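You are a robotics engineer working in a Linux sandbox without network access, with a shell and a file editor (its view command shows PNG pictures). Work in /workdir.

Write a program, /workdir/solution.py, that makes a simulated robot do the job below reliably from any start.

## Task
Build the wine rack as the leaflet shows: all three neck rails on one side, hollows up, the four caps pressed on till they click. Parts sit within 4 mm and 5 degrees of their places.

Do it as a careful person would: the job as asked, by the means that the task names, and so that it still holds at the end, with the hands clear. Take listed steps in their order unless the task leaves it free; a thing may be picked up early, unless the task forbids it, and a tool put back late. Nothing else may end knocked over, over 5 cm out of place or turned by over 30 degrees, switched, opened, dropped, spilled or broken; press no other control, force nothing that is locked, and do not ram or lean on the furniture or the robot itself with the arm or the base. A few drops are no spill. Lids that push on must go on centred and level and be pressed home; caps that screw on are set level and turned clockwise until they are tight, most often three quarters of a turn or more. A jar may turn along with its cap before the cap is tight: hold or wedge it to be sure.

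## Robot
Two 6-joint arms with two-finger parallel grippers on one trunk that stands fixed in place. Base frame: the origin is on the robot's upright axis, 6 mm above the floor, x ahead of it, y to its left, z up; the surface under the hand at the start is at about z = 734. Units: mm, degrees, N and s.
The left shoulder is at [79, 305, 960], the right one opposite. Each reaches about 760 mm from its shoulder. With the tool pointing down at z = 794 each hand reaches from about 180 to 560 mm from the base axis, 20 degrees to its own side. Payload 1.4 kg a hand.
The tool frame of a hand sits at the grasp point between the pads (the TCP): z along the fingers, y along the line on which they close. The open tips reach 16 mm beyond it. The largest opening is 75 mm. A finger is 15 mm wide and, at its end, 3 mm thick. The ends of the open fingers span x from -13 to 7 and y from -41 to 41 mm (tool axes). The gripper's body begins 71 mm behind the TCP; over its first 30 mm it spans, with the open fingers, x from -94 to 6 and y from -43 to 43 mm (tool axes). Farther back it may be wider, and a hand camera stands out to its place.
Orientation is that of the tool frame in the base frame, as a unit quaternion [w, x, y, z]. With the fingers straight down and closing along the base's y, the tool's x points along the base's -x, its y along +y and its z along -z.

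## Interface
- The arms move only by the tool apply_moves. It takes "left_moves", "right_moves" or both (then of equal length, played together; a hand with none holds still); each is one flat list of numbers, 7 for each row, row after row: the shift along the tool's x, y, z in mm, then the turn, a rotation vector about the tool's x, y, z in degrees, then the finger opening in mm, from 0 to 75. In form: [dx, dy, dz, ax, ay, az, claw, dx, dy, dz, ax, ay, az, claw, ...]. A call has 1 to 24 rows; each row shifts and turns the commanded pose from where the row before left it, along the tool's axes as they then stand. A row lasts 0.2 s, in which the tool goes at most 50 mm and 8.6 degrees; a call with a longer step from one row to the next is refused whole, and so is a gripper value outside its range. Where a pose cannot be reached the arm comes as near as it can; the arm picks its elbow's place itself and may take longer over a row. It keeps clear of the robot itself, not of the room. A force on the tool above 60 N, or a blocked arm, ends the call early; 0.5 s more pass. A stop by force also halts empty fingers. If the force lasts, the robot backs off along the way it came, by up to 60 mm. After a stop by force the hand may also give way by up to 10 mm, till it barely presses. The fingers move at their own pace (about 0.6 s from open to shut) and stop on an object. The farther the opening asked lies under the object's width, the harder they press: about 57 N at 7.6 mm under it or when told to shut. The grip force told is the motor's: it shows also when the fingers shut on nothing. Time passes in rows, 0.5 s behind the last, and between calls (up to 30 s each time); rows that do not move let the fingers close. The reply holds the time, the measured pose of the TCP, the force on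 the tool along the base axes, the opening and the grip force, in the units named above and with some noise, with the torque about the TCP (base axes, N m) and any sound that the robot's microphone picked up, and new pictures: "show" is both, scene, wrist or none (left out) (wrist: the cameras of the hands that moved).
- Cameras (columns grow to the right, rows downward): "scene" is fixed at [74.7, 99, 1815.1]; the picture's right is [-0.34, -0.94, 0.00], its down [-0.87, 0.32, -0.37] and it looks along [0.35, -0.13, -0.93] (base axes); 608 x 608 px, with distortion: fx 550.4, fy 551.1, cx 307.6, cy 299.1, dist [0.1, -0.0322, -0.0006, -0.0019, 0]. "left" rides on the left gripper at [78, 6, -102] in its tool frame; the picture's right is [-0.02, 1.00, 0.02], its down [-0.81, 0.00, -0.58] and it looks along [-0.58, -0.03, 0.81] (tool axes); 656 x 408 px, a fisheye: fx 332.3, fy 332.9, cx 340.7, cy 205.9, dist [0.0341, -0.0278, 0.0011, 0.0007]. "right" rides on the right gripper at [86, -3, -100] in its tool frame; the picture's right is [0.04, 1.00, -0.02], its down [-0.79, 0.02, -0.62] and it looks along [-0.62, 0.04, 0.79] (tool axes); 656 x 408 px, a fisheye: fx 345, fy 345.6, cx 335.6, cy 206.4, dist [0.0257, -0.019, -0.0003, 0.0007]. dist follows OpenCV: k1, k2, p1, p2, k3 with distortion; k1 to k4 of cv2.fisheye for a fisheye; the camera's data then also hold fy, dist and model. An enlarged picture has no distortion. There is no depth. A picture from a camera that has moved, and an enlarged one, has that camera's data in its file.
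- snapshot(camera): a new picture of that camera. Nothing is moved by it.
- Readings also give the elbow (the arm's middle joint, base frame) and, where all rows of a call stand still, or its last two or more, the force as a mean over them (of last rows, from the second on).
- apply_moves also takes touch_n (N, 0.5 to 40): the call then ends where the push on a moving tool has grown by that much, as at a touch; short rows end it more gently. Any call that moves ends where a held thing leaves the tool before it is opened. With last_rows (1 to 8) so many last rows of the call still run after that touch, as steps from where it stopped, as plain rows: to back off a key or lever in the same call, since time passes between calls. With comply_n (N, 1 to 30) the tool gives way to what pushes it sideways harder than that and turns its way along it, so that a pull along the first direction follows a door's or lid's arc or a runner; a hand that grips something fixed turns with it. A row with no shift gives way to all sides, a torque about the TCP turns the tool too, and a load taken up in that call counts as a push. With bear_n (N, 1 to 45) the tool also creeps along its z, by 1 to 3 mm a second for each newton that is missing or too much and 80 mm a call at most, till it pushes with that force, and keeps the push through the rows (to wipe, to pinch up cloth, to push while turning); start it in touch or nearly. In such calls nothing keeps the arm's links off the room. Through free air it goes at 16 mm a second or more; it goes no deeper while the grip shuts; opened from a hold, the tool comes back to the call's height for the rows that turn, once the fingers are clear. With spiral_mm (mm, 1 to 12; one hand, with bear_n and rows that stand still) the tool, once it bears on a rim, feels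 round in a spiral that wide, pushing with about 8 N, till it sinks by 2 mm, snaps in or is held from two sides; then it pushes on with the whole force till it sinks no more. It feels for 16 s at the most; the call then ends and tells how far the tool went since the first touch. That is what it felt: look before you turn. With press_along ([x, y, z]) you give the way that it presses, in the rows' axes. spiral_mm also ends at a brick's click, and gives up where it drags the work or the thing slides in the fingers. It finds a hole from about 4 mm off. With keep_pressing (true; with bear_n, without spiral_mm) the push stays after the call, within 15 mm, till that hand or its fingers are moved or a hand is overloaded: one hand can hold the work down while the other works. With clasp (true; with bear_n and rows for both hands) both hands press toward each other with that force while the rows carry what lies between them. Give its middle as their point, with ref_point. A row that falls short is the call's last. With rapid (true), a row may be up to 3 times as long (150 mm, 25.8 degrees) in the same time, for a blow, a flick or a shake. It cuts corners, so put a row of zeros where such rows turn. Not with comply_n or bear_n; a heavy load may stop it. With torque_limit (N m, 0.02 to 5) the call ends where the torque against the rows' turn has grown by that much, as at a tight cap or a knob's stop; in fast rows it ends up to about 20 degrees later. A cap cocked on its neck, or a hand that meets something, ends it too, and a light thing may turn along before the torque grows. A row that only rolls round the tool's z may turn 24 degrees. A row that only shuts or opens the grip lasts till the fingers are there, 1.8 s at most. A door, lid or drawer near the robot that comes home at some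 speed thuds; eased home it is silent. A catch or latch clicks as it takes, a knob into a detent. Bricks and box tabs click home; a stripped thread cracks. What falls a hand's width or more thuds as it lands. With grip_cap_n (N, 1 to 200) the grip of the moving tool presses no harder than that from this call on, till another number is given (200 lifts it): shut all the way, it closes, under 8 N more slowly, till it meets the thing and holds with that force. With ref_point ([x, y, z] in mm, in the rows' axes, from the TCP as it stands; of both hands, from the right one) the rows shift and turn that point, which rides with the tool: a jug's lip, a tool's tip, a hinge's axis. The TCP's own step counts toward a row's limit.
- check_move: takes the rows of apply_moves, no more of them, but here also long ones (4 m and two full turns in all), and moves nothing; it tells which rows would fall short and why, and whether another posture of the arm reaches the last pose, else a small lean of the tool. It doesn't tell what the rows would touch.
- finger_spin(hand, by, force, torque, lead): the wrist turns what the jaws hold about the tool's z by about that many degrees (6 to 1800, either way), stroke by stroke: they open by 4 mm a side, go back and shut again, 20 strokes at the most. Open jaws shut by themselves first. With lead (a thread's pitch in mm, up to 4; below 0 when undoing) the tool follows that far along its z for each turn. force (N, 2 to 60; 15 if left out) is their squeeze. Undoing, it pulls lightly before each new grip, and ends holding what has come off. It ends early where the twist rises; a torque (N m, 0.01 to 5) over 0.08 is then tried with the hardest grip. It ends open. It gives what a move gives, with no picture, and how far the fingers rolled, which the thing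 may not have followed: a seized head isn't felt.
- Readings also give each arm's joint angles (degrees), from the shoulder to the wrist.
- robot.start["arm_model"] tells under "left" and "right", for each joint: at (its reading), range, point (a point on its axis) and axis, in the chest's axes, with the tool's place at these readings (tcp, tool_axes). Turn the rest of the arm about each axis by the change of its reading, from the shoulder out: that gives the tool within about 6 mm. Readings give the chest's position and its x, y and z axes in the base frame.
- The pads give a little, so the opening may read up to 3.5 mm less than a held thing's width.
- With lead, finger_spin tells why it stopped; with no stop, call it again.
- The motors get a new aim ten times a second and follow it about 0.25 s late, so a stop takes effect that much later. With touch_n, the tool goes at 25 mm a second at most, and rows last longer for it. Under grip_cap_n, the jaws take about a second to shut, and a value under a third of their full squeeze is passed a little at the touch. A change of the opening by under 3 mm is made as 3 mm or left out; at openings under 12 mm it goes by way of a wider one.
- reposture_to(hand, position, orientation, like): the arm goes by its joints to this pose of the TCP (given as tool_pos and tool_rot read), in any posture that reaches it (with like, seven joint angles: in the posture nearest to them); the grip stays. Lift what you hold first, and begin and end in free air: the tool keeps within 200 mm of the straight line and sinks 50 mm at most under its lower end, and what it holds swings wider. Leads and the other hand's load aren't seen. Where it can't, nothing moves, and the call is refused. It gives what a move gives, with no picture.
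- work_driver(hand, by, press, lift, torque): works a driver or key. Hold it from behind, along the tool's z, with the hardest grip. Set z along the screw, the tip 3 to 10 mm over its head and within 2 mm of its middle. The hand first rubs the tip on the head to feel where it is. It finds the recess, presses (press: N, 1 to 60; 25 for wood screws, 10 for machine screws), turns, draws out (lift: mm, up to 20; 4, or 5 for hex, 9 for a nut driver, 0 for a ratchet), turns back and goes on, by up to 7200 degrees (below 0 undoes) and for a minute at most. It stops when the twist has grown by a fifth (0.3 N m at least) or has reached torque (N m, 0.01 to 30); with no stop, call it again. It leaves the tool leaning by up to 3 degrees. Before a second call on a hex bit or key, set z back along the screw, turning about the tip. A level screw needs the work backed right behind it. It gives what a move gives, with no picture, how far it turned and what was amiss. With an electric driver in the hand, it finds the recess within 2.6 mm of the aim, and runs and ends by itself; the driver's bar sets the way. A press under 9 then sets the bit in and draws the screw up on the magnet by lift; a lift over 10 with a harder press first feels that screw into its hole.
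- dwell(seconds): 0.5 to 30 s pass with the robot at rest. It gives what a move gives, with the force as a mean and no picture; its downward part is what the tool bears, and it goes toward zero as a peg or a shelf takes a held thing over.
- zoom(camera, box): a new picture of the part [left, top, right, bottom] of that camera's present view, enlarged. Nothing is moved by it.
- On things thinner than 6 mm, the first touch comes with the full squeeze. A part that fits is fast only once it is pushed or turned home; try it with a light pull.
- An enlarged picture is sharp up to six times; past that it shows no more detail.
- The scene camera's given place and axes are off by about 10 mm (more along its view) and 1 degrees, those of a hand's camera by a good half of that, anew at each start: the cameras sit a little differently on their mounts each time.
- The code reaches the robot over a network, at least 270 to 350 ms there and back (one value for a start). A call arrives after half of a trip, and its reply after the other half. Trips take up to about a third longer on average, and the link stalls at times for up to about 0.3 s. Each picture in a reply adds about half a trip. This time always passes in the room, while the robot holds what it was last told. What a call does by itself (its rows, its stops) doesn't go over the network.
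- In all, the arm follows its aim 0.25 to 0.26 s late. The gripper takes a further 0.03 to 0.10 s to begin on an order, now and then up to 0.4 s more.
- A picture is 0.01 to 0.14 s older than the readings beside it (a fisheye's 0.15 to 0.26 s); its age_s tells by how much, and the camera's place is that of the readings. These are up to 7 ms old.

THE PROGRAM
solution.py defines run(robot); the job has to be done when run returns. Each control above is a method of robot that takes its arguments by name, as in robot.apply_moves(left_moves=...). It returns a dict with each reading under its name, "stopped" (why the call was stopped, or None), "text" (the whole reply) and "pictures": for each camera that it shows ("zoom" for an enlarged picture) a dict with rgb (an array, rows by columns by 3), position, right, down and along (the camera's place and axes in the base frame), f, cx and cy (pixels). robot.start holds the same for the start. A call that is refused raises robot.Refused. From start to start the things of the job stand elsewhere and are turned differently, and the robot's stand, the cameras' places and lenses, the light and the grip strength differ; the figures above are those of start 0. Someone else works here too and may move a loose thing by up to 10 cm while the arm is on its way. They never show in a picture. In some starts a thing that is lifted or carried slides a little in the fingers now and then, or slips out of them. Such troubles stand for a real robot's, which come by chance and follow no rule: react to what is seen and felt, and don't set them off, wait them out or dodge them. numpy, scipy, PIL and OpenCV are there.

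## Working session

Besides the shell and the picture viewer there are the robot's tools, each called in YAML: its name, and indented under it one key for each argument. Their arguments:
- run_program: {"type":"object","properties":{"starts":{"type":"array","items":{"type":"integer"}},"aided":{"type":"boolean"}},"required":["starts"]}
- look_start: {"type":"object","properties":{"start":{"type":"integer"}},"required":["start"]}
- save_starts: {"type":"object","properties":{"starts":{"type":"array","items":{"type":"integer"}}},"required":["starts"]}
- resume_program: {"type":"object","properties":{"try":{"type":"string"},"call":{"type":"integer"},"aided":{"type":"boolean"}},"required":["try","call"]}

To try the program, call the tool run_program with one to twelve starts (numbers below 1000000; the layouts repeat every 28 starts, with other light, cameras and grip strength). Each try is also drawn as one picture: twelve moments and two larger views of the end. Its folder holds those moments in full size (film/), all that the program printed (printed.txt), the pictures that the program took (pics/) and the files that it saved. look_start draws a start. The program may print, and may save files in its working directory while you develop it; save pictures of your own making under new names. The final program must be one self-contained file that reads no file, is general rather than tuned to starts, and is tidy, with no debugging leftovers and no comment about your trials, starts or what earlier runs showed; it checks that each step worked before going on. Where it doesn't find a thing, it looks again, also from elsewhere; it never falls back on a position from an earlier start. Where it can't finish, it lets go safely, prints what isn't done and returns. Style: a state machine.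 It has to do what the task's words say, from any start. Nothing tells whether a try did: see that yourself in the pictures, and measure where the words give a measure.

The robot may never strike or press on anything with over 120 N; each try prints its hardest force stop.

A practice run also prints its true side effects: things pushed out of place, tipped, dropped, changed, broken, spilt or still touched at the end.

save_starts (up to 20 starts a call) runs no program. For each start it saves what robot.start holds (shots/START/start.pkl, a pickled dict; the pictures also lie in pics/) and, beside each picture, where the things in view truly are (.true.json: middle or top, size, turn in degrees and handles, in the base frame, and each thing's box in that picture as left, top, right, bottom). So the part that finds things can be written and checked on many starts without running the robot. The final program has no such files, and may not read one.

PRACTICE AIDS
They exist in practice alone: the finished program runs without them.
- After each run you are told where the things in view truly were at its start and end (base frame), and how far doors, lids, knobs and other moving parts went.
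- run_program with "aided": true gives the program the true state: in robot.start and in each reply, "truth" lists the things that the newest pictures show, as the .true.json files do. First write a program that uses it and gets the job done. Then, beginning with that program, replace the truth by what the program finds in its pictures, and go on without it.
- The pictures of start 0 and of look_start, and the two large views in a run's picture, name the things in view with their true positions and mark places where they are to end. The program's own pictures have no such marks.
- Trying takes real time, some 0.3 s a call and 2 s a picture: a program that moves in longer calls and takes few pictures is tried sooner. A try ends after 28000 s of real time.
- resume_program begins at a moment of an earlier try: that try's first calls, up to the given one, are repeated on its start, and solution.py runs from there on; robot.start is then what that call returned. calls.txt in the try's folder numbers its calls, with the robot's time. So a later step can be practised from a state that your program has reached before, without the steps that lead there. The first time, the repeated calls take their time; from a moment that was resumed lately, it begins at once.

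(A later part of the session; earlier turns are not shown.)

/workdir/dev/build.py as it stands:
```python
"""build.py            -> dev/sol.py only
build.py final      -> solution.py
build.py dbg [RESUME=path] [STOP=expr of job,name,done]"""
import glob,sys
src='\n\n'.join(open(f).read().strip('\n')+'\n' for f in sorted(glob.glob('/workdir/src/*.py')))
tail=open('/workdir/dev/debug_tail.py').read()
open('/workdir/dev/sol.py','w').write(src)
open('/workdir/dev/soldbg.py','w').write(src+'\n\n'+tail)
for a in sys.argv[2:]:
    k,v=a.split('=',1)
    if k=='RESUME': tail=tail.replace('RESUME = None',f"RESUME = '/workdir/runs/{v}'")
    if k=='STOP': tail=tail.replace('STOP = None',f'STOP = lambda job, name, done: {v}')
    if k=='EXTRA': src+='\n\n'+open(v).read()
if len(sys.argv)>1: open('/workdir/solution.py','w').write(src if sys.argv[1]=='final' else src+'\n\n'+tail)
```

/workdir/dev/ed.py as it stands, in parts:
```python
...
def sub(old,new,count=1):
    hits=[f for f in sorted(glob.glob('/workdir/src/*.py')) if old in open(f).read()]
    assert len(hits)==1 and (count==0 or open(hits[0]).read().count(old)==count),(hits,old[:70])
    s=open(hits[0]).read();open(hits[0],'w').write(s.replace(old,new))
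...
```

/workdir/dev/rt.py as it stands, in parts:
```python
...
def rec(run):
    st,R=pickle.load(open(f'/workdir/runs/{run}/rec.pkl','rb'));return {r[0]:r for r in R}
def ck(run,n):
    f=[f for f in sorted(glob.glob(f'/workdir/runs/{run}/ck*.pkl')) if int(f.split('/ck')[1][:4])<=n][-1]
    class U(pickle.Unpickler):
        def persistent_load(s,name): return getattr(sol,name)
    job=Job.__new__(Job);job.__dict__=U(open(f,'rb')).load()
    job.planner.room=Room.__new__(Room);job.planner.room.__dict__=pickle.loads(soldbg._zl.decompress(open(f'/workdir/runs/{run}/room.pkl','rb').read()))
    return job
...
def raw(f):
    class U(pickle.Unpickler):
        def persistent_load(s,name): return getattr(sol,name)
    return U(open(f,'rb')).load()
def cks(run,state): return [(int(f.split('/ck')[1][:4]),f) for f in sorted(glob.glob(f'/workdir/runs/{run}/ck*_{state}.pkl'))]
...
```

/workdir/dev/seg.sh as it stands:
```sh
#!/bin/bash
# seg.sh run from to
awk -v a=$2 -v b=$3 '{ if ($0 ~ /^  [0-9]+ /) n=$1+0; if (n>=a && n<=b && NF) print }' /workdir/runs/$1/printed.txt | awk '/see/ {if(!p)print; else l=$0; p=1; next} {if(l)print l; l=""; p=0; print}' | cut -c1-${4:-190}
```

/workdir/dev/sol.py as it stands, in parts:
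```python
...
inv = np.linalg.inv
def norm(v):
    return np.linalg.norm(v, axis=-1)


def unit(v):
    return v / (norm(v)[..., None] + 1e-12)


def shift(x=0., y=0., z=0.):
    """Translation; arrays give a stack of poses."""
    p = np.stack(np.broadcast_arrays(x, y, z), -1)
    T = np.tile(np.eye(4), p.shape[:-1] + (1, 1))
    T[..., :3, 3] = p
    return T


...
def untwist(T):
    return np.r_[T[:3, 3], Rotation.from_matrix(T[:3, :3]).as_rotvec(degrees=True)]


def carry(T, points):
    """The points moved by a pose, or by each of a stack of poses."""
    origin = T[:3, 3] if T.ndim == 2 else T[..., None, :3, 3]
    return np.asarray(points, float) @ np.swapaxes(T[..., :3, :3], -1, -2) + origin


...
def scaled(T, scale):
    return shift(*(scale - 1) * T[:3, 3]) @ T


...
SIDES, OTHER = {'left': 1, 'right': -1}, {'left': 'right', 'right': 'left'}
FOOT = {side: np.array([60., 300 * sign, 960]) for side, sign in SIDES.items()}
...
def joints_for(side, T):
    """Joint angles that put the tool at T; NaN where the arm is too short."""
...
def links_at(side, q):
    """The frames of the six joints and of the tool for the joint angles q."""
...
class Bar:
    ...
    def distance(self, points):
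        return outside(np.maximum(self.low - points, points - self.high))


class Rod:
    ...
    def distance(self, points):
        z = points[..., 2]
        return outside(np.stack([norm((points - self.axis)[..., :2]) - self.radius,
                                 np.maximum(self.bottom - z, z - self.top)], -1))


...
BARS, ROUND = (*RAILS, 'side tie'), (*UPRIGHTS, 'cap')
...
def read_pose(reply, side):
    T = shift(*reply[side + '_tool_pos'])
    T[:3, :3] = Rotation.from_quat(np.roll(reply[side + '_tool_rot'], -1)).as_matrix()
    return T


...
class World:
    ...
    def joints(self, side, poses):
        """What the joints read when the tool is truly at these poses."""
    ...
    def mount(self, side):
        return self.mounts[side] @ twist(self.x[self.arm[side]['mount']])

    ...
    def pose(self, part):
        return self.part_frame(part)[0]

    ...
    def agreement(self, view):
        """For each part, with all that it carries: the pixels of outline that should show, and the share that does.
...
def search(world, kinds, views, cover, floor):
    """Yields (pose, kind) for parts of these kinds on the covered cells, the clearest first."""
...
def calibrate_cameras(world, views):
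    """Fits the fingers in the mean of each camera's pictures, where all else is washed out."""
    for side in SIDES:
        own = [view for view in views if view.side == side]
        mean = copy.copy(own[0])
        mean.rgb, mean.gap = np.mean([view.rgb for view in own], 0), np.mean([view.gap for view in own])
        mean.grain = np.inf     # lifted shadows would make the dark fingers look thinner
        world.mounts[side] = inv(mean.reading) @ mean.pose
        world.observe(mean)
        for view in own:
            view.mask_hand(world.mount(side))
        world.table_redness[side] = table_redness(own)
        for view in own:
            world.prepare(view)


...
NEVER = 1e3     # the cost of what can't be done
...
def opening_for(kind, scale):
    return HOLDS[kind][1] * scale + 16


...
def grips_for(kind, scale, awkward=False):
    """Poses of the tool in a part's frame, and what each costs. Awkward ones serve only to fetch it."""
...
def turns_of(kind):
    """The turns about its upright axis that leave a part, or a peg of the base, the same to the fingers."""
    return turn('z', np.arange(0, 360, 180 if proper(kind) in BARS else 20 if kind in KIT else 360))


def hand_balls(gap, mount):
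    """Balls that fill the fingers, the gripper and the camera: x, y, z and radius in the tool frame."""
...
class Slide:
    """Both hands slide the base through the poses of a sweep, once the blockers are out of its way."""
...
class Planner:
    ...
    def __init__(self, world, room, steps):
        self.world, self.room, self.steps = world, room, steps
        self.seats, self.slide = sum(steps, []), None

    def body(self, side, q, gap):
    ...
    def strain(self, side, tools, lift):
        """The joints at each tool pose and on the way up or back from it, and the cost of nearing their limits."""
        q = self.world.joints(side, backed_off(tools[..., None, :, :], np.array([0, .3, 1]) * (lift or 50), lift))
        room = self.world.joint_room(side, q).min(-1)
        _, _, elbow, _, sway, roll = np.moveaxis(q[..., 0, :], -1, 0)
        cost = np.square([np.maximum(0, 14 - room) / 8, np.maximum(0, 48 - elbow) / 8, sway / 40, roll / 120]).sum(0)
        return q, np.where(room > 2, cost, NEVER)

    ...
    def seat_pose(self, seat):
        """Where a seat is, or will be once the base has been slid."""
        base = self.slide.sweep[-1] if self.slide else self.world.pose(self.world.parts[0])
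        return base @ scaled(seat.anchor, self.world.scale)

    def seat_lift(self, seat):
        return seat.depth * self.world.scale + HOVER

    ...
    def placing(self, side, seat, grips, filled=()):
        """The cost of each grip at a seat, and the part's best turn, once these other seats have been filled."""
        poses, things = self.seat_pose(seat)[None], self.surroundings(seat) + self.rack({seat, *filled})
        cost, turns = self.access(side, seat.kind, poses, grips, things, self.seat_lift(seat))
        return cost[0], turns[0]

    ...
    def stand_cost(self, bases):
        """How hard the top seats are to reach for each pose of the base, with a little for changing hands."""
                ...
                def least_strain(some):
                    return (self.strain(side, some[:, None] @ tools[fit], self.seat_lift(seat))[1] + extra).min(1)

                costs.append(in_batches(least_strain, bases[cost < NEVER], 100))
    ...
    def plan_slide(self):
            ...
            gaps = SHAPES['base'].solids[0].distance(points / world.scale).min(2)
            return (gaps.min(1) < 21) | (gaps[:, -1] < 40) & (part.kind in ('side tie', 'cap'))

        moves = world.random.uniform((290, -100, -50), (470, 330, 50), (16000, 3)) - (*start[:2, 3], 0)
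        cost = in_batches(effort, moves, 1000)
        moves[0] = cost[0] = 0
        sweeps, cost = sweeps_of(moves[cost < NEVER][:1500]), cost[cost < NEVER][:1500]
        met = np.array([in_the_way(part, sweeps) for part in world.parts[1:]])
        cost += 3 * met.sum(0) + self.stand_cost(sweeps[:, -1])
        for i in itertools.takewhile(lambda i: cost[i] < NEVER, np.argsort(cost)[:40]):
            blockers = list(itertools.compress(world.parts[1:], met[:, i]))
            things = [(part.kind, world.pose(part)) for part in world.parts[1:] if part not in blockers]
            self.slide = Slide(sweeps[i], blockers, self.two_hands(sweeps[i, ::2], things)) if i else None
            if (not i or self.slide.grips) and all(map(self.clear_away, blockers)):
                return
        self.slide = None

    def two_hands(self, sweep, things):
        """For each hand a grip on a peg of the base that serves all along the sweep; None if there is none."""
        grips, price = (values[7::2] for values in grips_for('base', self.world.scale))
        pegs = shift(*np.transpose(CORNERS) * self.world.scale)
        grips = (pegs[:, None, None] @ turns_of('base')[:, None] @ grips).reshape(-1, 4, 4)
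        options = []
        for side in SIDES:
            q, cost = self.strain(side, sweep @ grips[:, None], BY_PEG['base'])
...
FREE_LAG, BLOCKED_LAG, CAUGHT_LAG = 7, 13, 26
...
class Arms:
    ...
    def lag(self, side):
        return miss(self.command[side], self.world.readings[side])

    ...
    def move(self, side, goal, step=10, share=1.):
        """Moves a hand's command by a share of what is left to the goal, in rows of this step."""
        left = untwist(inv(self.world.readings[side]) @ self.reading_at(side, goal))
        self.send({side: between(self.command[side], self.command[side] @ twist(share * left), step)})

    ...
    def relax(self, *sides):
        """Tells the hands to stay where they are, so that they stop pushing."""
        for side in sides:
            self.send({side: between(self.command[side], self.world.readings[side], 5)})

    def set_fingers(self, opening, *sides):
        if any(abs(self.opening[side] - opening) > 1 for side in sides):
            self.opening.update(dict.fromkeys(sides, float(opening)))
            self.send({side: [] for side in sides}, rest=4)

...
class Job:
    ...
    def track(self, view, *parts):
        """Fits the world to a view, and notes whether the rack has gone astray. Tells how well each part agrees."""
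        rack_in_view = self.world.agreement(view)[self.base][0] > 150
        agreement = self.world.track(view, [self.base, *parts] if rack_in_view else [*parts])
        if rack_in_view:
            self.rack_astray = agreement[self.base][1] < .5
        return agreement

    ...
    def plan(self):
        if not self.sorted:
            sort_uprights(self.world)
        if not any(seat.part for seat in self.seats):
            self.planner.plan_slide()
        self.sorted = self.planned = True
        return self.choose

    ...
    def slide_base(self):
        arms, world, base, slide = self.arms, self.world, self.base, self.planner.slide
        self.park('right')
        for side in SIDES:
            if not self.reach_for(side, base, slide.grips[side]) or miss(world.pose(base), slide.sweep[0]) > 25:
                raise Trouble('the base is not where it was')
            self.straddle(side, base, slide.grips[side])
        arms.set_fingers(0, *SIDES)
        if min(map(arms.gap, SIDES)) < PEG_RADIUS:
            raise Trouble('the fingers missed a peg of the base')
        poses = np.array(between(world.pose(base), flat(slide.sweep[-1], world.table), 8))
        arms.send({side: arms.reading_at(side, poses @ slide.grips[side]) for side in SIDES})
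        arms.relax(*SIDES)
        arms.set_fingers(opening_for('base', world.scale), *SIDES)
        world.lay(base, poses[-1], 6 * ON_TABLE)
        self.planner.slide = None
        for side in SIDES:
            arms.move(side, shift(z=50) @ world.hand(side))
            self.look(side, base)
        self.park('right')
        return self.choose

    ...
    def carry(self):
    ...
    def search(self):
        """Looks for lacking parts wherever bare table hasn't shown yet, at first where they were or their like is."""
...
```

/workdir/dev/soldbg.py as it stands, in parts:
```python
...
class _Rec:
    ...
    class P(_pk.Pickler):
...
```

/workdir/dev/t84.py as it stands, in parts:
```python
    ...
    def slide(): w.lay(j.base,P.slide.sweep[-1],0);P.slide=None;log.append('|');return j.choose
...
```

View /workdir/v/a.png

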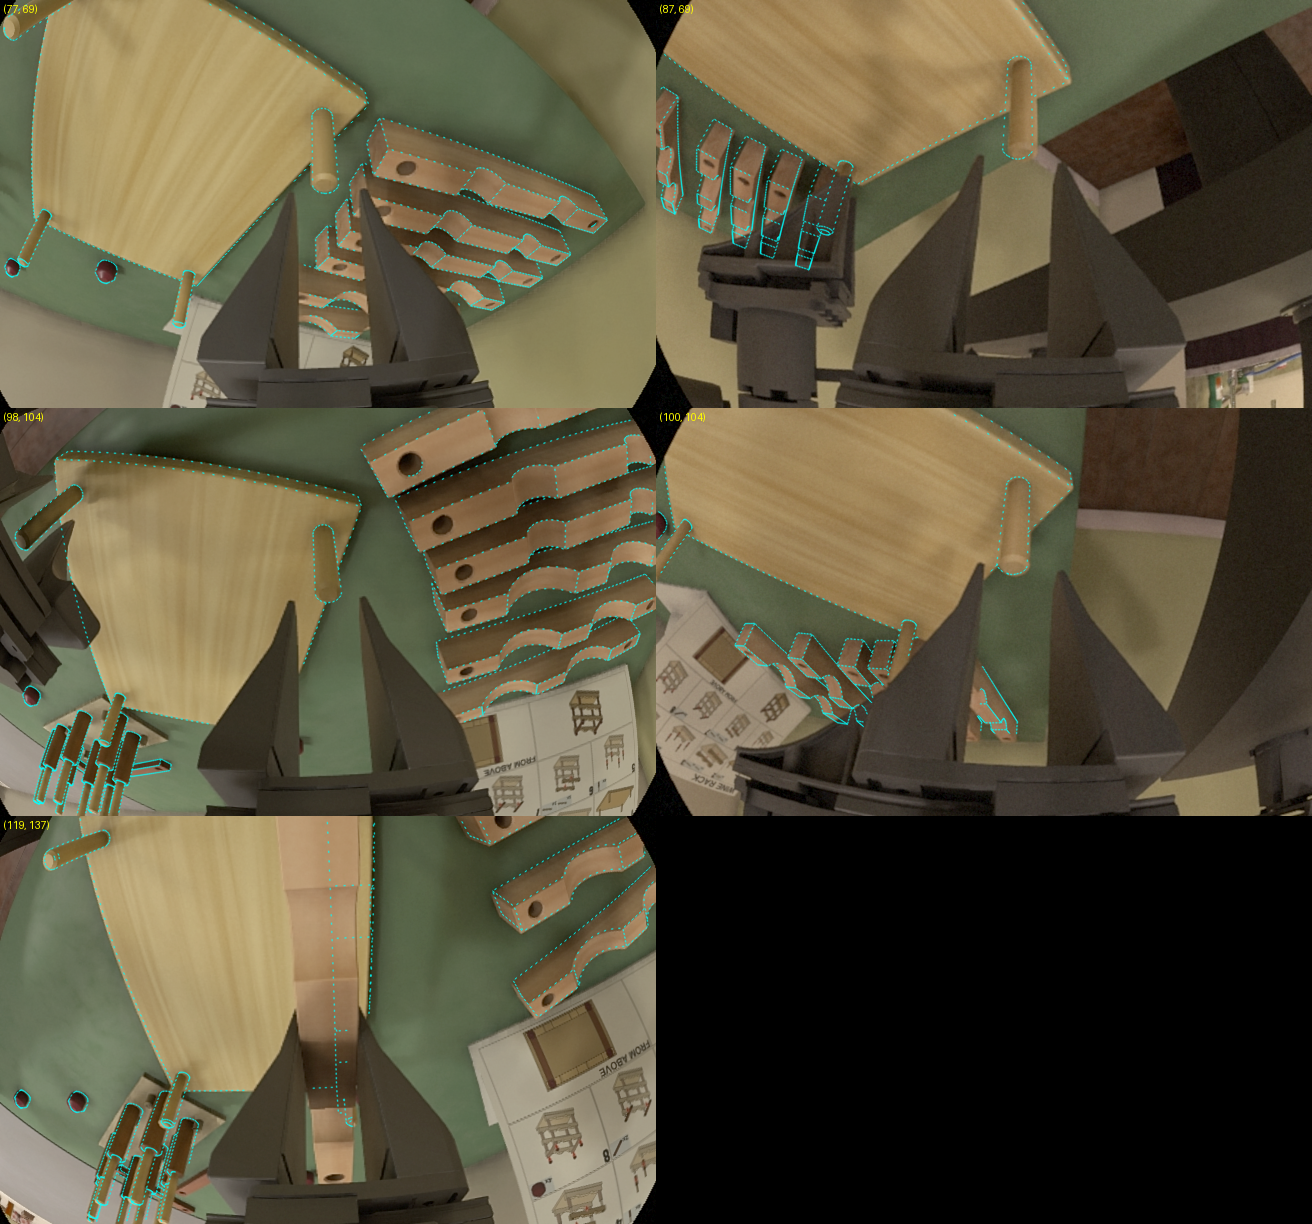

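```bash
cd /workdir/dev; cat > t96.py <<'E'
from rt import *
import re
def yaw(B): return np.degrees(np.arctan2(B[1,0],B[0,0]))
for run in sum((runs(p) for p in sys.argv[1:]),[]):
    try: txt=open(f'/workdir/runs/{run}/printed.txt').read()
    except: continue
    out=[]
    for m in re.finditer(r'^SLIDE_BASE #(\d+)',txt,re.M):
        n=int(m[1])
        try:
            a=raw([f for k,f in cks(run,'choose') if k<=n][-1]);b=raw([f for k,f in cks(run,'choose') if k>n+10][0])
            S=a['planner'].slide
            if not S: out.append('slide?');continue
            B=b['world'].pose(b['base']);D=inv(S.sweep[0])@S.sweep[-1];E=inv(B)@S.sweep[-1]
            out.append(f"slide {norm(D[:2,3]):.0f}mm {yaw(D):.0f}deg short {norm(E[:2,3]):.0f}mm {yaw(E):.0f}deg lever {norm((S.grips['left']-S.grips['right'])[:2,3]):.0f}")
        except Exception as x: out.append('err')
    done=0
    for l in txt.splitlines():
        m=re.match(r'(\w+) #(\d+) done (\d+)',l)
        if m: st=m[1],m[2],m[3]
        m=re.search(r'see base\((\d+),([\d.]+)\)\[([^\]]+)\]',l)
        if m:
            v=np.array(m[3].split(),float)
            if norm(v[:2])>14 and float(m[2])>.5 and st[0]!='SLIDE_BASE': out.append(f'JUMP{st}{norm(v[:2]):.0f}')
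    if 'FIND_RACK' in txt: out.append('FIND_RACK'+re.search(r'FIND_RACK (#\d+ done \d+)',txt)[1])
    if out: print(run,*out)
E
python t96.py 037 04 2>&1 | cut -c1-170; cat ../src/70_arms.py
```

```text
037_start210 slide 127mm 33deg short 3mm -0deg lever 276 FIND_RACK#224 done 1
037_start212 slide 35mm -47deg short 85mm -47deg lever 280 slide 71mm -44deg short 8mm -4deg lever 164 JUMP('FIND_RACK', '67', '0')21 FIND_RACK#67 done 0
037_start214 slide 100mm 12deg short 8mm 1deg lever 277
037_start217 slide 17mm 16deg short 2mm 1deg lever 260
037_start218 slide 100mm -36deg short 2mm -0deg lever 255
037_start219 slide 163mm 15deg short 3mm 0deg lever 246
037_start220 slide 85mm 1deg short 6mm -0deg lever 287
037_start221 slide 123mm -16deg short 1mm -0deg lever 286
040_start222 slide 73mm -3deg short 7mm 0deg lever 297
040_start223 slide 97mm -0deg short 2mm -1deg lever 265
040_start224 slide 103mm -35deg short 2mm -0deg lever 263
040_start225 slide 249mm -47deg short 1mm 1deg lever 163
040_start227 slide 72mm 18deg short 19mm 18deg lever 217 JUMP('FIND_RACK', '44', '0')83 FIND_RACK#44 done 0
040_start228 slide 61mm 20deg short 1mm 1deg lever 280
040_start229 slide 35mm 24deg short 4mm 2deg lever 242
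040_start230 slide 80mm -24deg short 5mm -3deg lever 258
040_start231 slide 90mm 32deg short 3mm -0deg lever 231
041_start222 slide 66mm -0deg short 8mm 0deg lever 297
041_start226 slide 79mm -12deg short 3mm -1deg lever 272
041_start230 slide 83mm -25deg short 4mm -2deg lever 258
041_start232 slide 61mm 38deg short 2mm 2deg lever 239
041_start233 slide 73mm -45deg short 3mm -2deg lever 231
041_start235 slide 43mm 7deg short 2mm -0deg lever 269
041_start236 slide 66mm -36deg short 5mm -2deg lever 269
041_start237 slide 139mm 5deg short 3mm 1deg lever 213
041_start238 slide 125mm 23deg short 2mm 1deg lever 274
044_start239 slide 54mm 28deg short 5mm 3deg lever 291
044_start242 slide 88mm 12deg short 11mm 2deg lever 277
044_start245 slide 19mm 33deg short 3mm 2deg lever 261
044_start246 slide 88mm -40deg short 7mm -4deg lever 152
044_start250 slide 57mm 25deg short 2mm 1deg lever 298
044_start251 slide 62mm 6deg short 3mm 0deg lever 265
044_start252 slide 93mm -27deg short 4mm -1deg lever 263
044_start253 slide 251mm -28deg short 3mm -1deg lever 268
044_start254 slide 85mm -10deg short 2mm -1deg lever 272
044_start255 slide 72mm 21deg short 4mm 2deg lever 217
045_start239 slide 46mm 30deg short 7mm 3deg lever 291
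045_start242 slide 90mm 17deg short 5mm 1deg lever 277
045_start246 slide 97mm -41deg short 3mm -1deg lever 253
045_start250 slide 72mm -2deg short 3mm -0deg lever 297
045_start256 slide 73mm 31deg short 5mm 2deg lever 281
045_start257 slide 39mm 28deg short 0mm -0deg lever 294
045_start258 slide 91mm -44deg short 0mm -0deg lever 257
045_start259 slide 79mm 28deg short 3mm 1deg lever 230
045_start260 slide 53mm 36deg short 0mm 1deg lever 239
045_start261 slide 67mm -48deg short 13mm -10deg lever 165 JUMP('RECOVER', '164', '1')19 JUMP('RECOVER', '164', '1')19 JUMP('RECOVER', '164', '1')19 JUMP('RECOVER', '164'
046_start262 JUMP('FIND_RACK', '650', '13')28 FIND_RACK#46 done 0
046_start263 slide 90mm -5deg short 5mm 0deg lever 269
046_start264 slide 52mm -40deg short 4mm -3deg lever 268
046_start265 slide 66mm 30deg short 136mm 30deg lever 214 slide 196mm 7deg short 2mm -1deg lever 213 JUMP('FIND_RACK', '44', '0')72 FIND_RACK#44 done 0
046_start266 slide 113mm 33deg short 108mm 33deg lever 274 slide 115mm 36deg short 3mm 1deg lever 274 JUMP('FIND_RACK', '44', '0')54 FIND_RACK#44 done 0
046_start267 slide 64mm 25deg short 2mm 0deg lever 291
046_start268 slide 38mm -49deg short 10mm -5deg lever 162
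046_start269 slide 73mm 35deg short 1mm 1deg lever 265
046_start270 slide 90mm 10deg short 2mm -0deg lever 278
046_start273 slide 37mm -47deg short 28mm -14deg lever 153
047_start274 slide 88mm -40deg short 9mm -5deg lever 152
047_start275 slide 134mm -24deg short 3mm -1deg lever 246
047_start276 slide 106mm -11deg short 5mm -0deg lever 288
047_start277 slide 109mm -20deg short 2mm -1deg lever 286
047_start278 slide 71mm -2deg short 6mm -0deg lever 297
047_start279 slide 85mm 4deg short 4mm -1deg lever 265
047_start280 slide 96mm -35deg short 7mm -3deg lever 262
047_start281 slide 251mm -33deg short 4mm -1deg lever 166
047_start282 slide 75mm -36deg short 2mm -2deg lever 161
047_start283 slide 56mm 26deg short 15mm 27deg lever 218 FIND_RACK#52 done 0
047_start284 slide 34mm 24deg short 3mm 2deg lever 280
048_start285 slide 26mm 23deg short 14mm 4deg lever 243
048_start286 slide 85mm -25deg short 3mm -0deg lever 258
048_start287 slide 135mm -7deg short 2mm -1deg lever 232
048_start288 slide 54mm 40deg short 2mm 1deg lever 239
048_start289 slide 71mm -48deg short 33mm -22deg lever 164 JUMP('CARRY', '114', '0')29
048_start291 slide 42mm 7deg short 10mm 2deg lever 269 slide 91mm 4deg short 4mm -0deg lever 158
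048_start292 slide 59mm -35deg short 6mm -5deg lever 156
048_start293 slide 73mm 26deg short 3mm 0deg lever 214
048_start294 slide 119mm 30deg short 3mm 1deg lever 275
048_start303 slide 129mm -30deg short 5mm -0deg lever 244
048_start304 slide 86mm -3deg short 4mm -1deg lever 287
048_start309 slide 249mm -41deg short 2mm 0deg lever 163
# ---------------------------------------------------------------- driving the arms

JOINT_GIVE = np.array([.2, .21, .27, 3.5, 3.5, 3.5])    # degrees for each N m
# How far a hand trails its command: in free air at most, held up at least, and when it has caught on something.
FREE_LAG, BLOCKED_LAG, CAUGHT_LAG = 7, 13, 26


class Trouble(Exception):
    """A step did not go as planned."""


def miss(a, b):
    """How far two poses are apart: mm, with a degree counting as two."""
    return norm(untwist(inv(a) @ b) * (1, 1, 1, 2, 2, 2))


class Arms:
    """Sends rows to the robot, and keeps track of what each hand was told and what it reads."""

    def __init__(self, robot, world):
        self.robot, self.world, self.reply = robot, world, robot.start
        self.command = dict(world.readings)
        self.opening = {side: 75. for side in SIDES}
        self.clicked = False

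    def gap(self, side):
        return self.reply[side + '_finger_gap']

    def force(self, side):
        return np.array(self.reply.get(side + '_mean force', self.reply[side + '_force']))

    def lag(self, side):
        return miss(self.command[side], self.world.readings[side])

    def check_free(self, side, limit=BLOCKED_LAG):
        if self.lag(side) > limit:
            raise Trouble(f'something holds up the {side} hand')

    def send(self, paths, rest=2, **options):
        """Leads the command of each given hand through its poses, one to a row."""
        rows = {}
        for side, poses in paths.items():
            poses = [self.command[side], *poses]
            steps = [untwist(inv(a) @ b) for a, b in zip(poses, poses[1:])] + [np.zeros(6)] * rest
            rows[side] = np.c_[steps, np.full(len(steps), self.opening[side])]
            self.command[side] = poses[-1]
        for chunk in np.array_split(np.arange(len(steps)), -(-len(steps) // 24)):
            self.reply = self.robot.apply_moves(
                **{side + '_moves': rows[side][chunk].ravel().tolist() for side in rows}, **options)
            for side, reading in read_poses(self.reply).items():
                self.world.moved(side, reading)
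            self.clicked |= 'snap' in self.reply['text']
            why = self.reply['stopped'] or ('out of reach' in self.reply['text'] and 'a pose was out of reach')
            if why:
                self.command.update({side: self.world.readings[side] for side in paths})
                raise Trouble(why)

    def reading_at(self, side, poses):
        """What a tool reads when it truly is at these poses."""
        q = self.world.joints(side, poses)
        if not np.isfinite(q).all():
            raise Trouble('a pose is out of reach')
        return links_at(side, q)[6]

    def follow(self, side, postures):
        """Takes the joints through these postures, halting briefly at each."""
        rows = []
        for a, b in zip(postures, postures[1:]):
            n = int(max(np.abs(b - a) @ JOINT_TRAVEL / 32, np.abs(b - a).sum() / 8)) + 2
            rows += [*np.linspace(a, b, n + 1)[1:], b]
        poses = links_at(side, np.array(rows))[6]
        if self.lag(side) > FREE_LAG:       # a stop has left the command elsewhere
            self.command[side] = self.world.readings[side]
        path = [*between(self.command[side], poses[0], 40), *poses[1:], poses[-1], poses[-1]]
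        for leg in np.array_split(path, -(-len(path) // 16)):
            self.send({side: leg}, rest=0)
            self.check_free(side, CAUGHT_LAG)
        self.check_free(side)

    def swing(self, side, reading):
        """Takes the joints straight to where the tool reads so, high over the table."""
        self.follow(side, joints_for(side, np.array([self.command[side], reading])))

    def move(self, side, goal, step=10, share=1.):
        """Moves a hand's command by a share of what is left to the goal, in rows of this step."""
        left = untwist(inv(self.world.readings[side]) @ self.reading_at(side, goal))
        self.send({side: between(self.command[side], self.command[side] @ twist(share * left), step)})

    def steer(self, side, goal, tolerance=1.2):
        """Moves through free air again and again, as the joints' friction leaves each move a little off."""
        for share in (1, 1, .7, .7, .7):
            if miss(self.world.hand(side), goal) > tolerance:
                self.move(side, goal, share=share)
                self.check_free(side)

    def bear_down(self, side, newtons):
        """Adds to a hand's push, straight down: each joint is aimed ahead by as much as it will give."""
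        links = self.world.links(side, joints_for(side, self.world.readings[side]))
        levers = (inv(adjoint(shift(*links[6][:3, 3]))) @ joint_screws(links))[2] / RAD / 1000
        aim = links_at(side, joints_for(side, self.command[side]) - JOINT_GIVE * levers * newtons)[6]
        self.send({side: between(self.command[side], aim, 3)}, rest=3)

    def relax(self, *sides):
        """Tells the hands to stay where they are, so that they stop pushing."""
        for side in sides:
            self.send({side: between(self.command[side], self.world.readings[side], 5)})

    def set_fingers(self, opening, *sides):
        if any(abs(self.opening[side] - opening) > 1 for side in sides):
            self.opening.update(dict.fromkeys(sides, float(opening)))
            self.send({side: [] for side in sides}, rest=4)

    def view(self, side):
        """What the hand's camera shows, once the arm is at rest."""
        self.send({side: []}, show='wrist')
        return View(side, self.reply['pictures'][side], self.reply)
```

```bash
cd /workdir/dev; python - <<'E'
from rt import *
run='048_start289';R=rec(run);j=ck(run,69);P=j.planner;w=ck(run,104).world
for s in SIDES:
    T=P.slide.sweep[-1]@P.slide.grips[s];cmd=links_at(s,w.joints(s,T))[6]
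    for n in (93,95,96):
        r=read_pose(R[n][3],s);print(s,n,(cmd-r)[:3,3],untwist(inv(r)@cmd)[3:],(joints_for(s,cmd)-joints_for(s,r)))
print(R[93][3]['text'][:300])
import time;t=time.time();print(P.stand_cost(P.slide.sweep[-1:]),time.time()-t)
E
cat ed.py
```

```text
left 93 [ 21.65 -16.8   -1.09] [ 0.38 -6.22 -0.52] [-0.39  0.04 -0.32 -5.67  1.88 -1.16]
left 95 [ 22.65 -18.6   -1.49] [ 0.43 -6.47 -0.52] [-0.56  0.17 -0.47 -5.89  1.98 -1.32]
left 96 [ 21.65 -18.4   -1.69] [ 0.44 -6.47 -0.41] [-0.59  0.01 -0.14 -6.05  1.98 -1.25]
right 93 [-2.92 28.74  0.65] [-2.2  -5.73 -0.26] [ 0.91  0.4  -0.43 -5.41 -2.66  0.75]
right 95 [-4.62 30.64  0.65] [-2.47 -5.93 -0.22] [ 1.1   0.45 -0.52 -5.53 -2.92  0.97]
right 96 [-3.32 29.34  0.35] [-2.5  -5.84  0.05] [ 0.84  0.45 -0.45 -5.5  -3.    0.97]
clock: 281.1
left_tool_pos: [383.7, 196.3, 792.3]
left_tool_rot: [0.024, 0.292, 0.956, -0.013]
left_force: [-4.6, 6.0, 0.9]
left_mean force: [-5.38, 7.42, 0.64]
left_wrist_torque: [-0.34, 0.36, -0.13]
left_finger_gap: 12.0
left_grip_force: 58.0
left_joint angles: [19.0, 33.2, 0.0, 105.9, 38.0, 88.6,
[9.5] 0.13820934295654297
import glob
def sub(old,new,count=1):
    hits=[f for f in sorted(glob.glob('/workdir/src/*.py')) if old in open(f).read()]
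    assert len(hits)==1 and (count==0 or open(hits[0]).read().count(old)==count),(hits,old[:70])
    s=open(hits[0]).read();open(hits[0],'w').write(s.replace(old,new))
def block(start,end,new):
    """replace from `start` up to (not including) `end`; end=None -> end of file"""
    hits=[f for f in sorted(glob.glob('/workdir/src/*.py')) if start in open(f).read()]
    assert len(hits)==1,(hits,start)
    s=open(hits[0]).read();assert s.count(start)==1,start
    i=s.index(start);j=len(s) if end is None else s.index(end,i+len(start))
    open(hits[0],'w').write(s[:i]+new+s[j:])
```

```bash
cd /workdir/dev; python - <<'E'
from ed import *
sub("""        arms.relax(*SIDES)
        arms.set_fingers(opening_for('base', world.scale), *SIDES)
""","""        for side in SIDES:
            if arms.lag(side) > BLOCKED_LAG:    # the friction under the base has held the hand back
                arms.move(side, poses[-1] @ slide.grips[side], 8)
        arms.relax(*SIDES)
        arms.set_fingers(opening_for('base', world.scale), *SIDES)
""")
sub("""            self.rack_astray = agreement[self.base][1] < .5
""","""            self.rack_astray = agreement[self.base][1] < .5 or self.planned and self.planner.ill_placed()
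""")
sub("""        self.seats, self.slide = sum(steps, []), None
""","""        self.seats, self.slide, self.planned_cost = sum(steps, []), None, NEVER
""")
sub("""        cost += 3 * met.sum(0) + self.stand_cost(sweeps[:, -1])
""","""        standing = self.stand_cost(sweeps[:, -1])
        cost += 3 * met.sum(0) + standing
""")
sub("""            if (not i or self.slide.grips) and all(map(self.clear_away, blockers)):
                return
        self.slide = None
""","""            if (not i or self.slide.grips) and all(map(self.clear_away, blockers)):
                self.planned_cost = standing[i]
                return
        self.slide, self.planned_cost = None, standing[0]

    def ill_placed(self):
        \"\"\"Whether the base, while it is bare and can still be slid, has come to stand worse than planned.\"\"\"
        if self.slide or any(seat.part for seat in self.seats):
            return False
        return self.stand_cost(self.world.pose(self.world.parts[0])[None])[0] > self.planned_cost + 5
""")
E
python build.py; cat > t97.py <<'E'
# stand cost: planned, at the first insert and at the last choose before the top rails
from rt import *
for run in sum((runs(p) for p in sys.argv[1:]),[]):
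    c=cks(run,'choose');i=cks(run,'insert')
    if len(c)<15: continue
    o=[]
    for n in (cks(run,'grasp')[0][0],i[0][0],i[len(i)//2][0],c[-1][0]):
        j=ck(run,n);P=j.planner;B=P.slide.sweep[-1] if P.slide else j.world.pose(j.base);o.append(P.stand_cost(B[None])[0])
    m=P.stand_cost(shift(*np.array([[10,0],[7,7],[7,-7],[20,0],[14,14],[14,-14]]).T)@B)
    if max(o)>11 or m.max()>100: print(run,np.round(o),m[:3].max().round(),m[3:].max().round())
E
python t97.py 045 046 047 048
```

```text
045_start239 [11. 11. 11. 11.] 11.0 12.0
045_start246 [6. 6. 6. 6.] 1003.0 1004.0
045_start250 [12. 12. 12. 12.] 14.0 14.0
045_start256 [11. 11. 11. 12.] 12.0 13.0
045_start257 [14. 14. 14. 14.] 15.0 1010.0
045_start259 [10. 12. 11. 11.] 1002.0 1003.0
045_start260 [12. 12. 12. 12.] 1009.0 1010.0
045_start261 [ 9. 11. 10. 10.] 10.0 10.0
046_start262 [  12.   12.   12. 1000.] 1000.0 1000.0
046_start263 [13. 13. 13. 13.] 14.0 17.0
046_start264 [1002. 1002. 1002. 1002.] 1002.0 1003.0
046_start265 [11. 12. 12. 12.] 13.0 1002.0
046_start271 [18. 18. 18. 17.] 18.0 18.0
046_start272 [11. 12. 11. 11.] 13.0 14.0
046_start273 [12. 12. 12. 12.] 17.0 1003.0
047_start274 [   6. 1005. 1006. 1005.] 1006.0 1008.0
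047_start275 [  17.   18.   18. 1004.] 1004.0 1004.0
047_start277 [12. 13. 13. 13.] 1009.0 1001.0
047_start278 [12. 12. 12. 12.] 13.0 14.0
047_start281 [6. 9. 8. 8.] 1006.0 1009.0
047_start282 [8. 8. 8. 8.] 1003.0 1003.0
047_start284 [13. 13. 13. 13.] 15.0 18.0
047_start290 [13. 13. 13. 13.] 14.0 1003.0
048_start285 [14. 14. 14. 14.] 1003.0 1003.0
048_start287 [12. 12. 12. 12.] 12.0 13.0
048_start288 [12. 11. 11. 11.] 1008.0 1008.0
048_start289 [  10. 1009. 1009. 1009.] 1010.0 1010.0
048_start291 [16. 16. 17. 17.] 18.0 21.0
048_start292 [1002. 1002. 1002. 1002.] 1002.0 1002.0
048_start293 [10. 11. 10. 10.] 12.0 1009.0
048_start303 [18. 18. 18. 18.] 19.0 1004.0
048_start309 [5. 6. 6. 6.] 1003.0 1004.0
```

```bash
cd /workdir/dev; cat > t98.py <<'E'
# true reach margin of the top seats
from rt import *
def worst(P,B):
    P.slide=Slide(B[None],[],{});o=[]
    for st in P.steps[-4:]:
        for s in st:
            g,c=grips_for(s.kind,P.world.scale);o.append((min((P.placing(side,s,g)[0]+c).min() for side in SIDES),s.kind[0]))
    m=max(o);return f'{min(m[0],999):.0f}{m[1]}'
for run in sys.argv[1:]:
    run=run.replace('_','_start');i=cks(run,'insert');j=ck(run,i[len(i)//2][0]);P=j.planner;B=j.world.pose(j.base);t=time.time()
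    D=np.array([[1,0],[.7,.7],[.7,-.7]]);d=D[P.stand_cost(shift(*10*D.T)@B).argmax()]
    print(run,B[:2,3].round(),d,[worst(P,shift(*k*d)@B) for k in (0,10,20,30)],round(time.time()-t),flush=True)
E
python t98.py 045_246 045_259 045_260 046_264 047_274 047_275 & python t98.py 047_277 047_281 047_282 048_285 048_288 048_292 048_309; wait
```

```text
047_start277 [371.  71.] [ 0.7 -0.7] ['5s', '6s', '999s', '999s'] 2
045_start246 [383.  93.] [1. 0.] ['3c', '3c', '3c', '4c'] 2
045_start259 [442. -16.] [1. 0.] ['6n', '999n', '999n', '999n'] 1
047_start281 [363.  16.] [1. 0.] ['4c', '4c', '4c', '5c'] 2
045_start260 [414.  44.] [0.7 0.7] ['6n', '999c', '999c', '999n'] 1
047_start282 [375.  95.] [1. 0.] ['3c', '4c', '4c', '4c'] 2
048_start285 [381.  72.] [0.7 0.7] ['7n', '999n', '999n', '999n'] 2
046_start264 [384.  65.] [0.7 0.7] ['4c', '4c', '4c', '4c'] 2
048_start288 [413.  33.] [1. 0.] ['5n', '999c', '999c', '999c'] 2
047_start274 [398. 104.] [0.7 0.7] ['3c', '3c', '3c', '4s'] 2
048_start292 [376.  63.] [0.7 0.7] ['4c', '4c', '4c', '4c'] 2
047_start275 [400.  95.] [0.7 0.7] ['5n', '999n', '999n', '999n'] 1
048_start309 [367.  29.] [0.7 0.7] ['4c', '4c', '4c', '5c'] 2
```

```bash
cd /workdir/dev; cat > t99.py <<'E'
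from rt import *
for run in sys.argv[1:]:
    run=run.replace('_','_start');i=cks(run,'insert');j=ck(run,i[len(i)//2][0]);self=P=j.planner;B=j.world.pose(j.base);steps,scale=P.steps,P.world.scale;print(run)
    P.slide=Slide(B[None],[],{})
    for k, seat in ((k, seat) for k in (-2, -3, -1) for seat in steps[k]):
        grips, price = grips_for(seat.kind, self.world.scale)
        tools = (scaled(seat.anchor, scale) @ turns_of(seat.kind)[:, None] @ grips).reshape(-1, 4, 4)
        costs, below = [], [(lower.kind, scaled(lower.anchor, scale)) for lower in sum(steps[:k], [])];o=[]
        for side in SIDES:
            balls = hand_balls(40, self.world.mount(side))
            room = self.world.distance(carry(tools, balls[:, :3]), below)
            fit0 = np.flatnonzero((room - balls[:, 3]).min(1) > 5)
            fit = fit0[np.resize(grips[:, 0, 2] > .15, len(tools))[fit0] | (seat.kind in BARS)][::-2]
            c=self.strain(side,B@tools,self.seat_lift(seat))[1]+np.resize(price,len(tools));p=P.placing(side,seat,grips)[0]+price
            g=grips[p.argmin()]
            o+=[round(c[fit].min()),round(c[fit0].min()),round(p.min()),(round(np.degrees(np.arcsin(g[0,2]))),round(g[0,3])),'|']
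        print(' ',seat.kind[:4],P.seat_pose(seat)[:3,3].round(),*o)
E
python t99.py 046_264 045_259 048_288
```

```text
046_start264
  side [462. -10. 985.] 1000 1000 1000 (10, -3) | 0 0 1 (30, -6) |
  side [307. 141. 985.] 3 3 4 (-10, 0) | 1 1 2 (30, -6) |
  neck [438. 121. 952.] 0 0 1 (20, -5) | 1000 1000 1000 (10, -5) |
  bott [330.  10. 952.] 0 0 1 (20, -5) | 1000 1000 1000 (10, -5) |
  cap [516.  45. 997.] 1000 3 4 (35, -7) | 1000 1000 1000 (10, -4) |
  cap [408. -65. 997.] 1000 4 4 (30, -6) | 0 0 1 (20, -5) |
  cap [361. 196. 997.] 0 0 2 (20, -5) | 1000 1000 1000 (10, -4) |
  cap [253.  86. 997.] 1 1 3 (25, -6) | 0 0 1 (25, -6) |
045_start259
  side [ 478. -124. 1004.] 1000 1000 1000 (10, -3) | 0 0 1 (30, -6) |
  side [ 406.   92. 1004.] 1 1 2 (30, -6) | 1 1 2 (40, -8) |
  neck [519.   9. 970.] 5 5 6 (40, -51) | 1000 1000 1000 (10, -5) |
  bott [365. -41. 970.] 1 1 2 (30, -5) | 6 6 10 (-30, -48) |
  cap [ 554.  -98. 1016.] 1000 1000 1000 (10, -4) | 1 1 2 (40, -7) |
  cap [ 401. -149. 1016.] 1000 1000 1000 (10, -4) | 0 0 1 (25, -6) |
  cap [ 483.  117. 1016.] 1 0 2 (30, -6) | 1000 1000 1000 (10, -4) |
  cap [ 330.   66. 1016.] 0 0 2 (25, -6) | 0 0 1 (30, -6) |
048_start288
  side [ 455.  -76. 1012.] 1000 1000 1000 (10, -3) | 0 0 1 (30, -6) |
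  side [ 370.  142. 1012.] 1 1 2 (30, -6) | 1000 4 5 (40, -55) |
  neck [491.  63. 976.] 4 4 5 (40, -52) | 1000 1000 1000 (10, -5) |
  bott [335.   2. 976.] 1 1 2 (30, -5) | 6 6 1000 (10, -5) |
  cap [ 533.  -46. 1024.] 1000 1000 1000 (10, -4) | 1 1 2 (40, -7) |
  cap [ 378. -107. 1024.] 1000 1000 4 (40, -7) | 0 0 1 (25, -6) |
  cap [ 448.  172. 1024.] 0 0 2 (30, -6) | 1000 1000 1000 (10, -4) |
  cap [ 292.  111. 1024.] 1 0 2 (25, -6) | 1 1 2 (35, -7) |
```

```bash
cd /workdir/dev; cat > t100.py <<'E'
# planned stand for each layout and its reach margin
from rt import *
L={}
for r in sorted(glob.glob('/workdir/runs/0[2345]*_start*')):
    k,n=r.split('/')[-1].split('_start')
    if (int(k) in(28,32,33,37) or int(k)>=40) and glob.glob(r+'/ck003[5-9]_choose.pkl') and (k,n) not in(('040','226'),('032','197'),('032','202'),('032','198')): L.setdefault(int(n)%28,[]).append(r.split('/')[-1])
def margin(P,B):
    w=P.world;m=[]
    for s in sum(P.steps[-3:],[]):
        g,c=grips_for(s.kind,w.scale);best=-1
        for side in SIDES:
            P.slide=Slide(B[None],[],{});d=unit((P.seat_pose(s)[:3,3]-FOOT[side])[:2])
            for k in (0,4,8,12,16,20,30):
                P.slide=Slide((shift(*k*d)@B)[None],[],{})
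                if P.placing(side,s,g)[0].min()>=NEVER: break
                best=max(best,k)
        m.append(best)
    return min(m)
o=[]
for lay in range(int(sys.argv[1]),28,2):
    j=ck(L[lay][-1],39);P=j.planner;w=j.world;w.random=np.random.default_rng(0);j.plan();S=P.slide;B=S.sweep[-1] if S else w.pose(j.base)
    D=inv(w.pose(j.base))@B
    o.append(f"{lay}:m{margin(P,B)}"+(f"/{norm(D[:2,3]):.0f},{np.degrees(np.arctan2(D[1,0],D[0,0])):.0f},b{len(S.blockers)}" if S else ''))
print(*o)
E
time (python t100.py 0 & python t100.py 1; wait)
python - <<'E'
from ed import *
sub("""                    return (self.strain(side, some[:, None] @ tools[fit], self.seat_lift(seat))[1] + extra).min(1)
""","""                    q, strain = self.strain(side, some[:, None] @ tools[fit], self.seat_lift(seat))
                    stretch = (np.fmax(0, 48 - q[..., 2].min(-1)) / 4) ** 2     # keeps some reach in reserve
                    return (strain + stretch + extra).min(1)
""")
E
python build.py; time (python t100.py 0 & python t100.py 1; wait)
```

```text
0:m30/104,-27,b1 2:m8/88,-7,b0 4:m30/86,28,b1 6:m20/73,-34,b0 8:m20/62,34,b2 10:m30 12:m30/60,-40,b0 14:m30/114,36,b0 16:m30/39,-49,b1 18:m30/106,9,b0 20:m30 22:m30/128,-11,b2 24:m30/90,-1,b1 26:m30/54,23,b0
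1:m30/253,-30,b2 3:m30/74,22,b0 5:m12/28,24,b0 7:m8/83,26,b2 9:m20/70,-27,b1 11:m30/50,2,b0 13:m12/64,27,b0 15:m30/62,21,b0 17:m30/70,24,b1 19:m30 21:m30/10,33,b0 23:m30/193,10,b2 25:m0/132,-11,b1 27:m30/63,5,b0
0:m30/112,-22,b1 2:m16/94,-7,b0 4:m30/86,28,b1 6:m30/89,-33,b0 8:m20/62,34,b2 10:m30 12:m30/60,-40,b0 14:m30/118,29,b0 16:m30/36,-46,b1 18:m30/106,9,b0 20:m30 22:m30/102,6,b2 24:m30/98,0,b1 26:m30/59,0,b0
1:m30/253,-30,b2 3:m30/74,22,b0 5:m30/48,22,b1 7:m8/83,26,b2 9:m30/84,-47,b1 11:m30/50,2,b0 13:m30/124,18,b1 15:m30/65,17,b0 17:m30/66,28,b1 19:m30 21:m30/10,33,b0 23:m30/193,10,b2 25:m16/126,-4,b1 27:m30/84,6,b0
real	2m5.092s
user	3m52.887s
sys	0m3.471s

real	2m17.176s
user	4m5.947s
sys	0m3.768s
```

```bash
cd /workdir/dev; bash seg.sh 048_start288 608 622 150; echo; bash seg.sh 048_start293 752 770 150
```

```text
  608 l3 gap39.3 F[-0.9 1.9 0.5] grip[-0.4 -0.1 -0.1 -0.2 -0.0 0.2] 
  609 l4 gap22.6 F[0.3 -0.6 0.0] grip[-0.3 -0.0 -0.1 -0.2 -0.0 0.2] 
  610 l4 gap22.6 F[0.0 0.2 -4.1] goal[228.9 -385.8 -230.6 -0.1 1.0 -31.8] 
  611 l2 gap22.6 F[0.1 -0.3 -3.1] goal[228.9 -385.8 -230.7 -0.1 1.0 -31.8] 
    see base(0,0.80)[-0.1 -0.3 1.0 -0.0 0.0 0.0] neck rail(351,0.83)[0.5 0.1 2.2 -0.1 -1.0 0.1] low: s1.0446
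    see base(0,0.80)[-0.2 -0.3 0.8 -0.0 0.0 0.0] neck rail(323,0.89)[0.2 0.0 6.8 0.1 0.1 0.1] low: s1.0446
CARRY #611 done 12 t2176 
  612 l16 gap22.6 F[3.8 -6.0 1.1] goal[220.9 -315.6 38.2 20.6 -5.0 -30.2] 
  613 l15 gap22.6 F[-0.2 -0.2 -0.7] goal[122.2 -151.8 108.4 17.8 -0.5 -18.6] 
  614 l15 gap22.6 F[-4.7 1.1 -4.9] goal[-3.7 1.7 87.8 -0.3 -0.1 0.0] 
  615 l2 gap22.6 F[-3.8 1.1 -4.0] goal[-3.7 1.8 87.8 -0.3 -0.1 0.0] 
    see base(1041,0.96)[0.0 1.4 -0.3 0.1 -0.0 -0.4] neck rail(303,0.54)[-0.1 0.1 5.9 0.0 0.2 0.0] low: s1.0445
    see base(1030,0.96)[-0.0 1.5 -0.3 0.1 0.0 -0.4] neck rail(303,0.99)[-1.0 0.2 -1.6 -0.5 3.6 -0.0] low: s1.0445
INSERT #615 done 12 t2200 
  616 l5 gap22.6 F[5.8 -1.1 1.9] goal[0.4 -0.3 68.5 0.1 -0.1 -0.2] 
  617 l3 gap22.6 F[5.9 -1.1 3.1] goal[3.4 0.5 66.2 0.4 -0.8 -0.5] 
  618 l3 gap22.6 F[-0.4 0.1 -0.8] goal[1.5 -1.0 65.8 -0.0 -0.8 0.1] 
  619 l3 gap22.6 F[0.6 -0.1 0.5] goal[1.5 0.9 66.0 -0.0 -0.7 -0.1] 
  620 l3 gap22.6 F[4.3 -1.0 3.0] goal[1.1 0.0 65.8 0.0 -0.5 -0.1] 
  621 l3 gap22.6 F[1.9 0.2 2.1] goal[2.1 -0.3 65.2 0.3 -0.6 -0.2] 
  622 l2 gap22.6 F[1.5 -0.1 2.0] goal[2.1 -0.4 65.1 0.2 -0.6 -0.2] 
    see base(1081,0.96)[1.5 -0.7 -1.1 -0.1 -0.2 0.1] neck rail(303,0.99)[0.0 -0.0 -0.1 0.1 0.0 -0.0] low: s1.0446

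  752 r6 gap23.2 F[-0.6 -0.7 5.8] goal[-0.1 -0.9 0.3 -0.1 0.4 -0.1] 
  753 r6 gap23.2 F[-1.5 -1.1 9.6] goal[0.1 -1.1 -0.6 -0.0 0.4 -0.2] 
  754 r6 gap23.2 F[0.2 0.5 15.8] goal[-0.3 -1.6 -2.1 -0.0 0.4 -0.3] heard: snap 
  755 r8 gap23.2 F[0.7 0.4 -0.3] goal[0.2 -0.6 0.6 0.1 -0.1 -0.2] 
RELEASE #755 done 18 t2900 
  756 r3 gap23.2 F[-3.6 -2.4 -3.8] goal[0.8 -2.4 2.0 0.1 -0.1 -0.4] 
  757 r4 gap40.3 F[-3.3 -1.6 -2.2] goal[1.0 -3.2 1.8 0.2 0.0 -0.5] 
WITHDRAW #757 done 19 t2912 
  758 r5 gap40.3 F[-3.8 -3.1 -3.1] 
  759 r2 gap40.3 F[-2.7 -2.2 -2.1] 
    see base(2015,0.92)[-0.7 -0.2 -0.4 0.1 -0.0 -0.1] cap(102,0.67)[0.5 -0.5 -0.0 0.0 0.1 -0.1] low: s0.9323
CHOOSE #759 done 19 t2914 
REACH #759 done 19 t2914 right cap cost 3 tilt 40 lean 0 at [-6.9 2.5 18.6] from [655.5 -430.0 737.2] to seat [540.6 -19.3 990.8]
  760 r14 gap40.3 F[2.0 1.3 1.8] grip[-9.2 249.8 -342.0 -15.2 11.9 -21.3] 
  761 r14 gap40.3 F[4.7 1.1 1.3] grip[-31.9 125.8 -151.8 -7.0 5.1 -8.1] 
  762 r13 gap40.3 F[-3.2 1.1 1.6] grip[-0.1 -3.2 -51.9 0.2 0.3 0.4] 
  763 r2 gap40.3 F[-2.9 1.0 0.9] grip[-0.1 -3.1 -51.9 0.2 0.3 0.4] 
    see base(0,0.80)[0.5 0.2 -0.3 0.0 -0.0 0.0] cap(83,0.98)[-0.0 0.7 -0.5 0.0 0.0 0.0] low: s0.9323
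GRASP #763 done 19 t2924 
  764 r3 gap40.3 F[-3.9 0.6 1.4] grip[0.3 -0.4 -50.3 0.1 0.4 0.2] 
  765 r4 gap40.3 F[-6.2 1.2 1.4] grip[-0.3 0.6 -35.2 0.1 -0.3 -0.2] 
  766 r2 gap40.3 F[-4.4 0.7 0.9] grip[-0.2 0.7 -35.2 0.1 -0.3 -0.2] 
    see base(0,0.80)[1.0 0.5 -0.1 0.0 -0.0 0.1] cap(91,0.98)[0.8 2.1 -0.1 0.0 0.0 0.1] low: s0.9323
  767 r6 gap40.3 F[-8.0 1.6 2.0] grip[-4.9 -0.7 -4.6 -0.1 -0.5 -0.1] 
  768 r3 gap40.3 F[-0.3 -0.1 0.9] grip[-2.3 0.4 -3.6 -0.2 0.1 -0.1] 
  769 r3 gap40.3 F[-0.8 0.2 2.1] grip[-0.0 -0.3 -0.1 -0.0 0.2 0.0] 
  770 r4 gap0.0 F[-1.1 0.1 1.1] grip[-0.1 -0.3 -0.2 -0.0 0.1 0.1] 
TROUBLE the fingers missed the cap ['grasp']
Trouble: the fingers missed the cap.
RECOVER #770 done 19 t2932 
```

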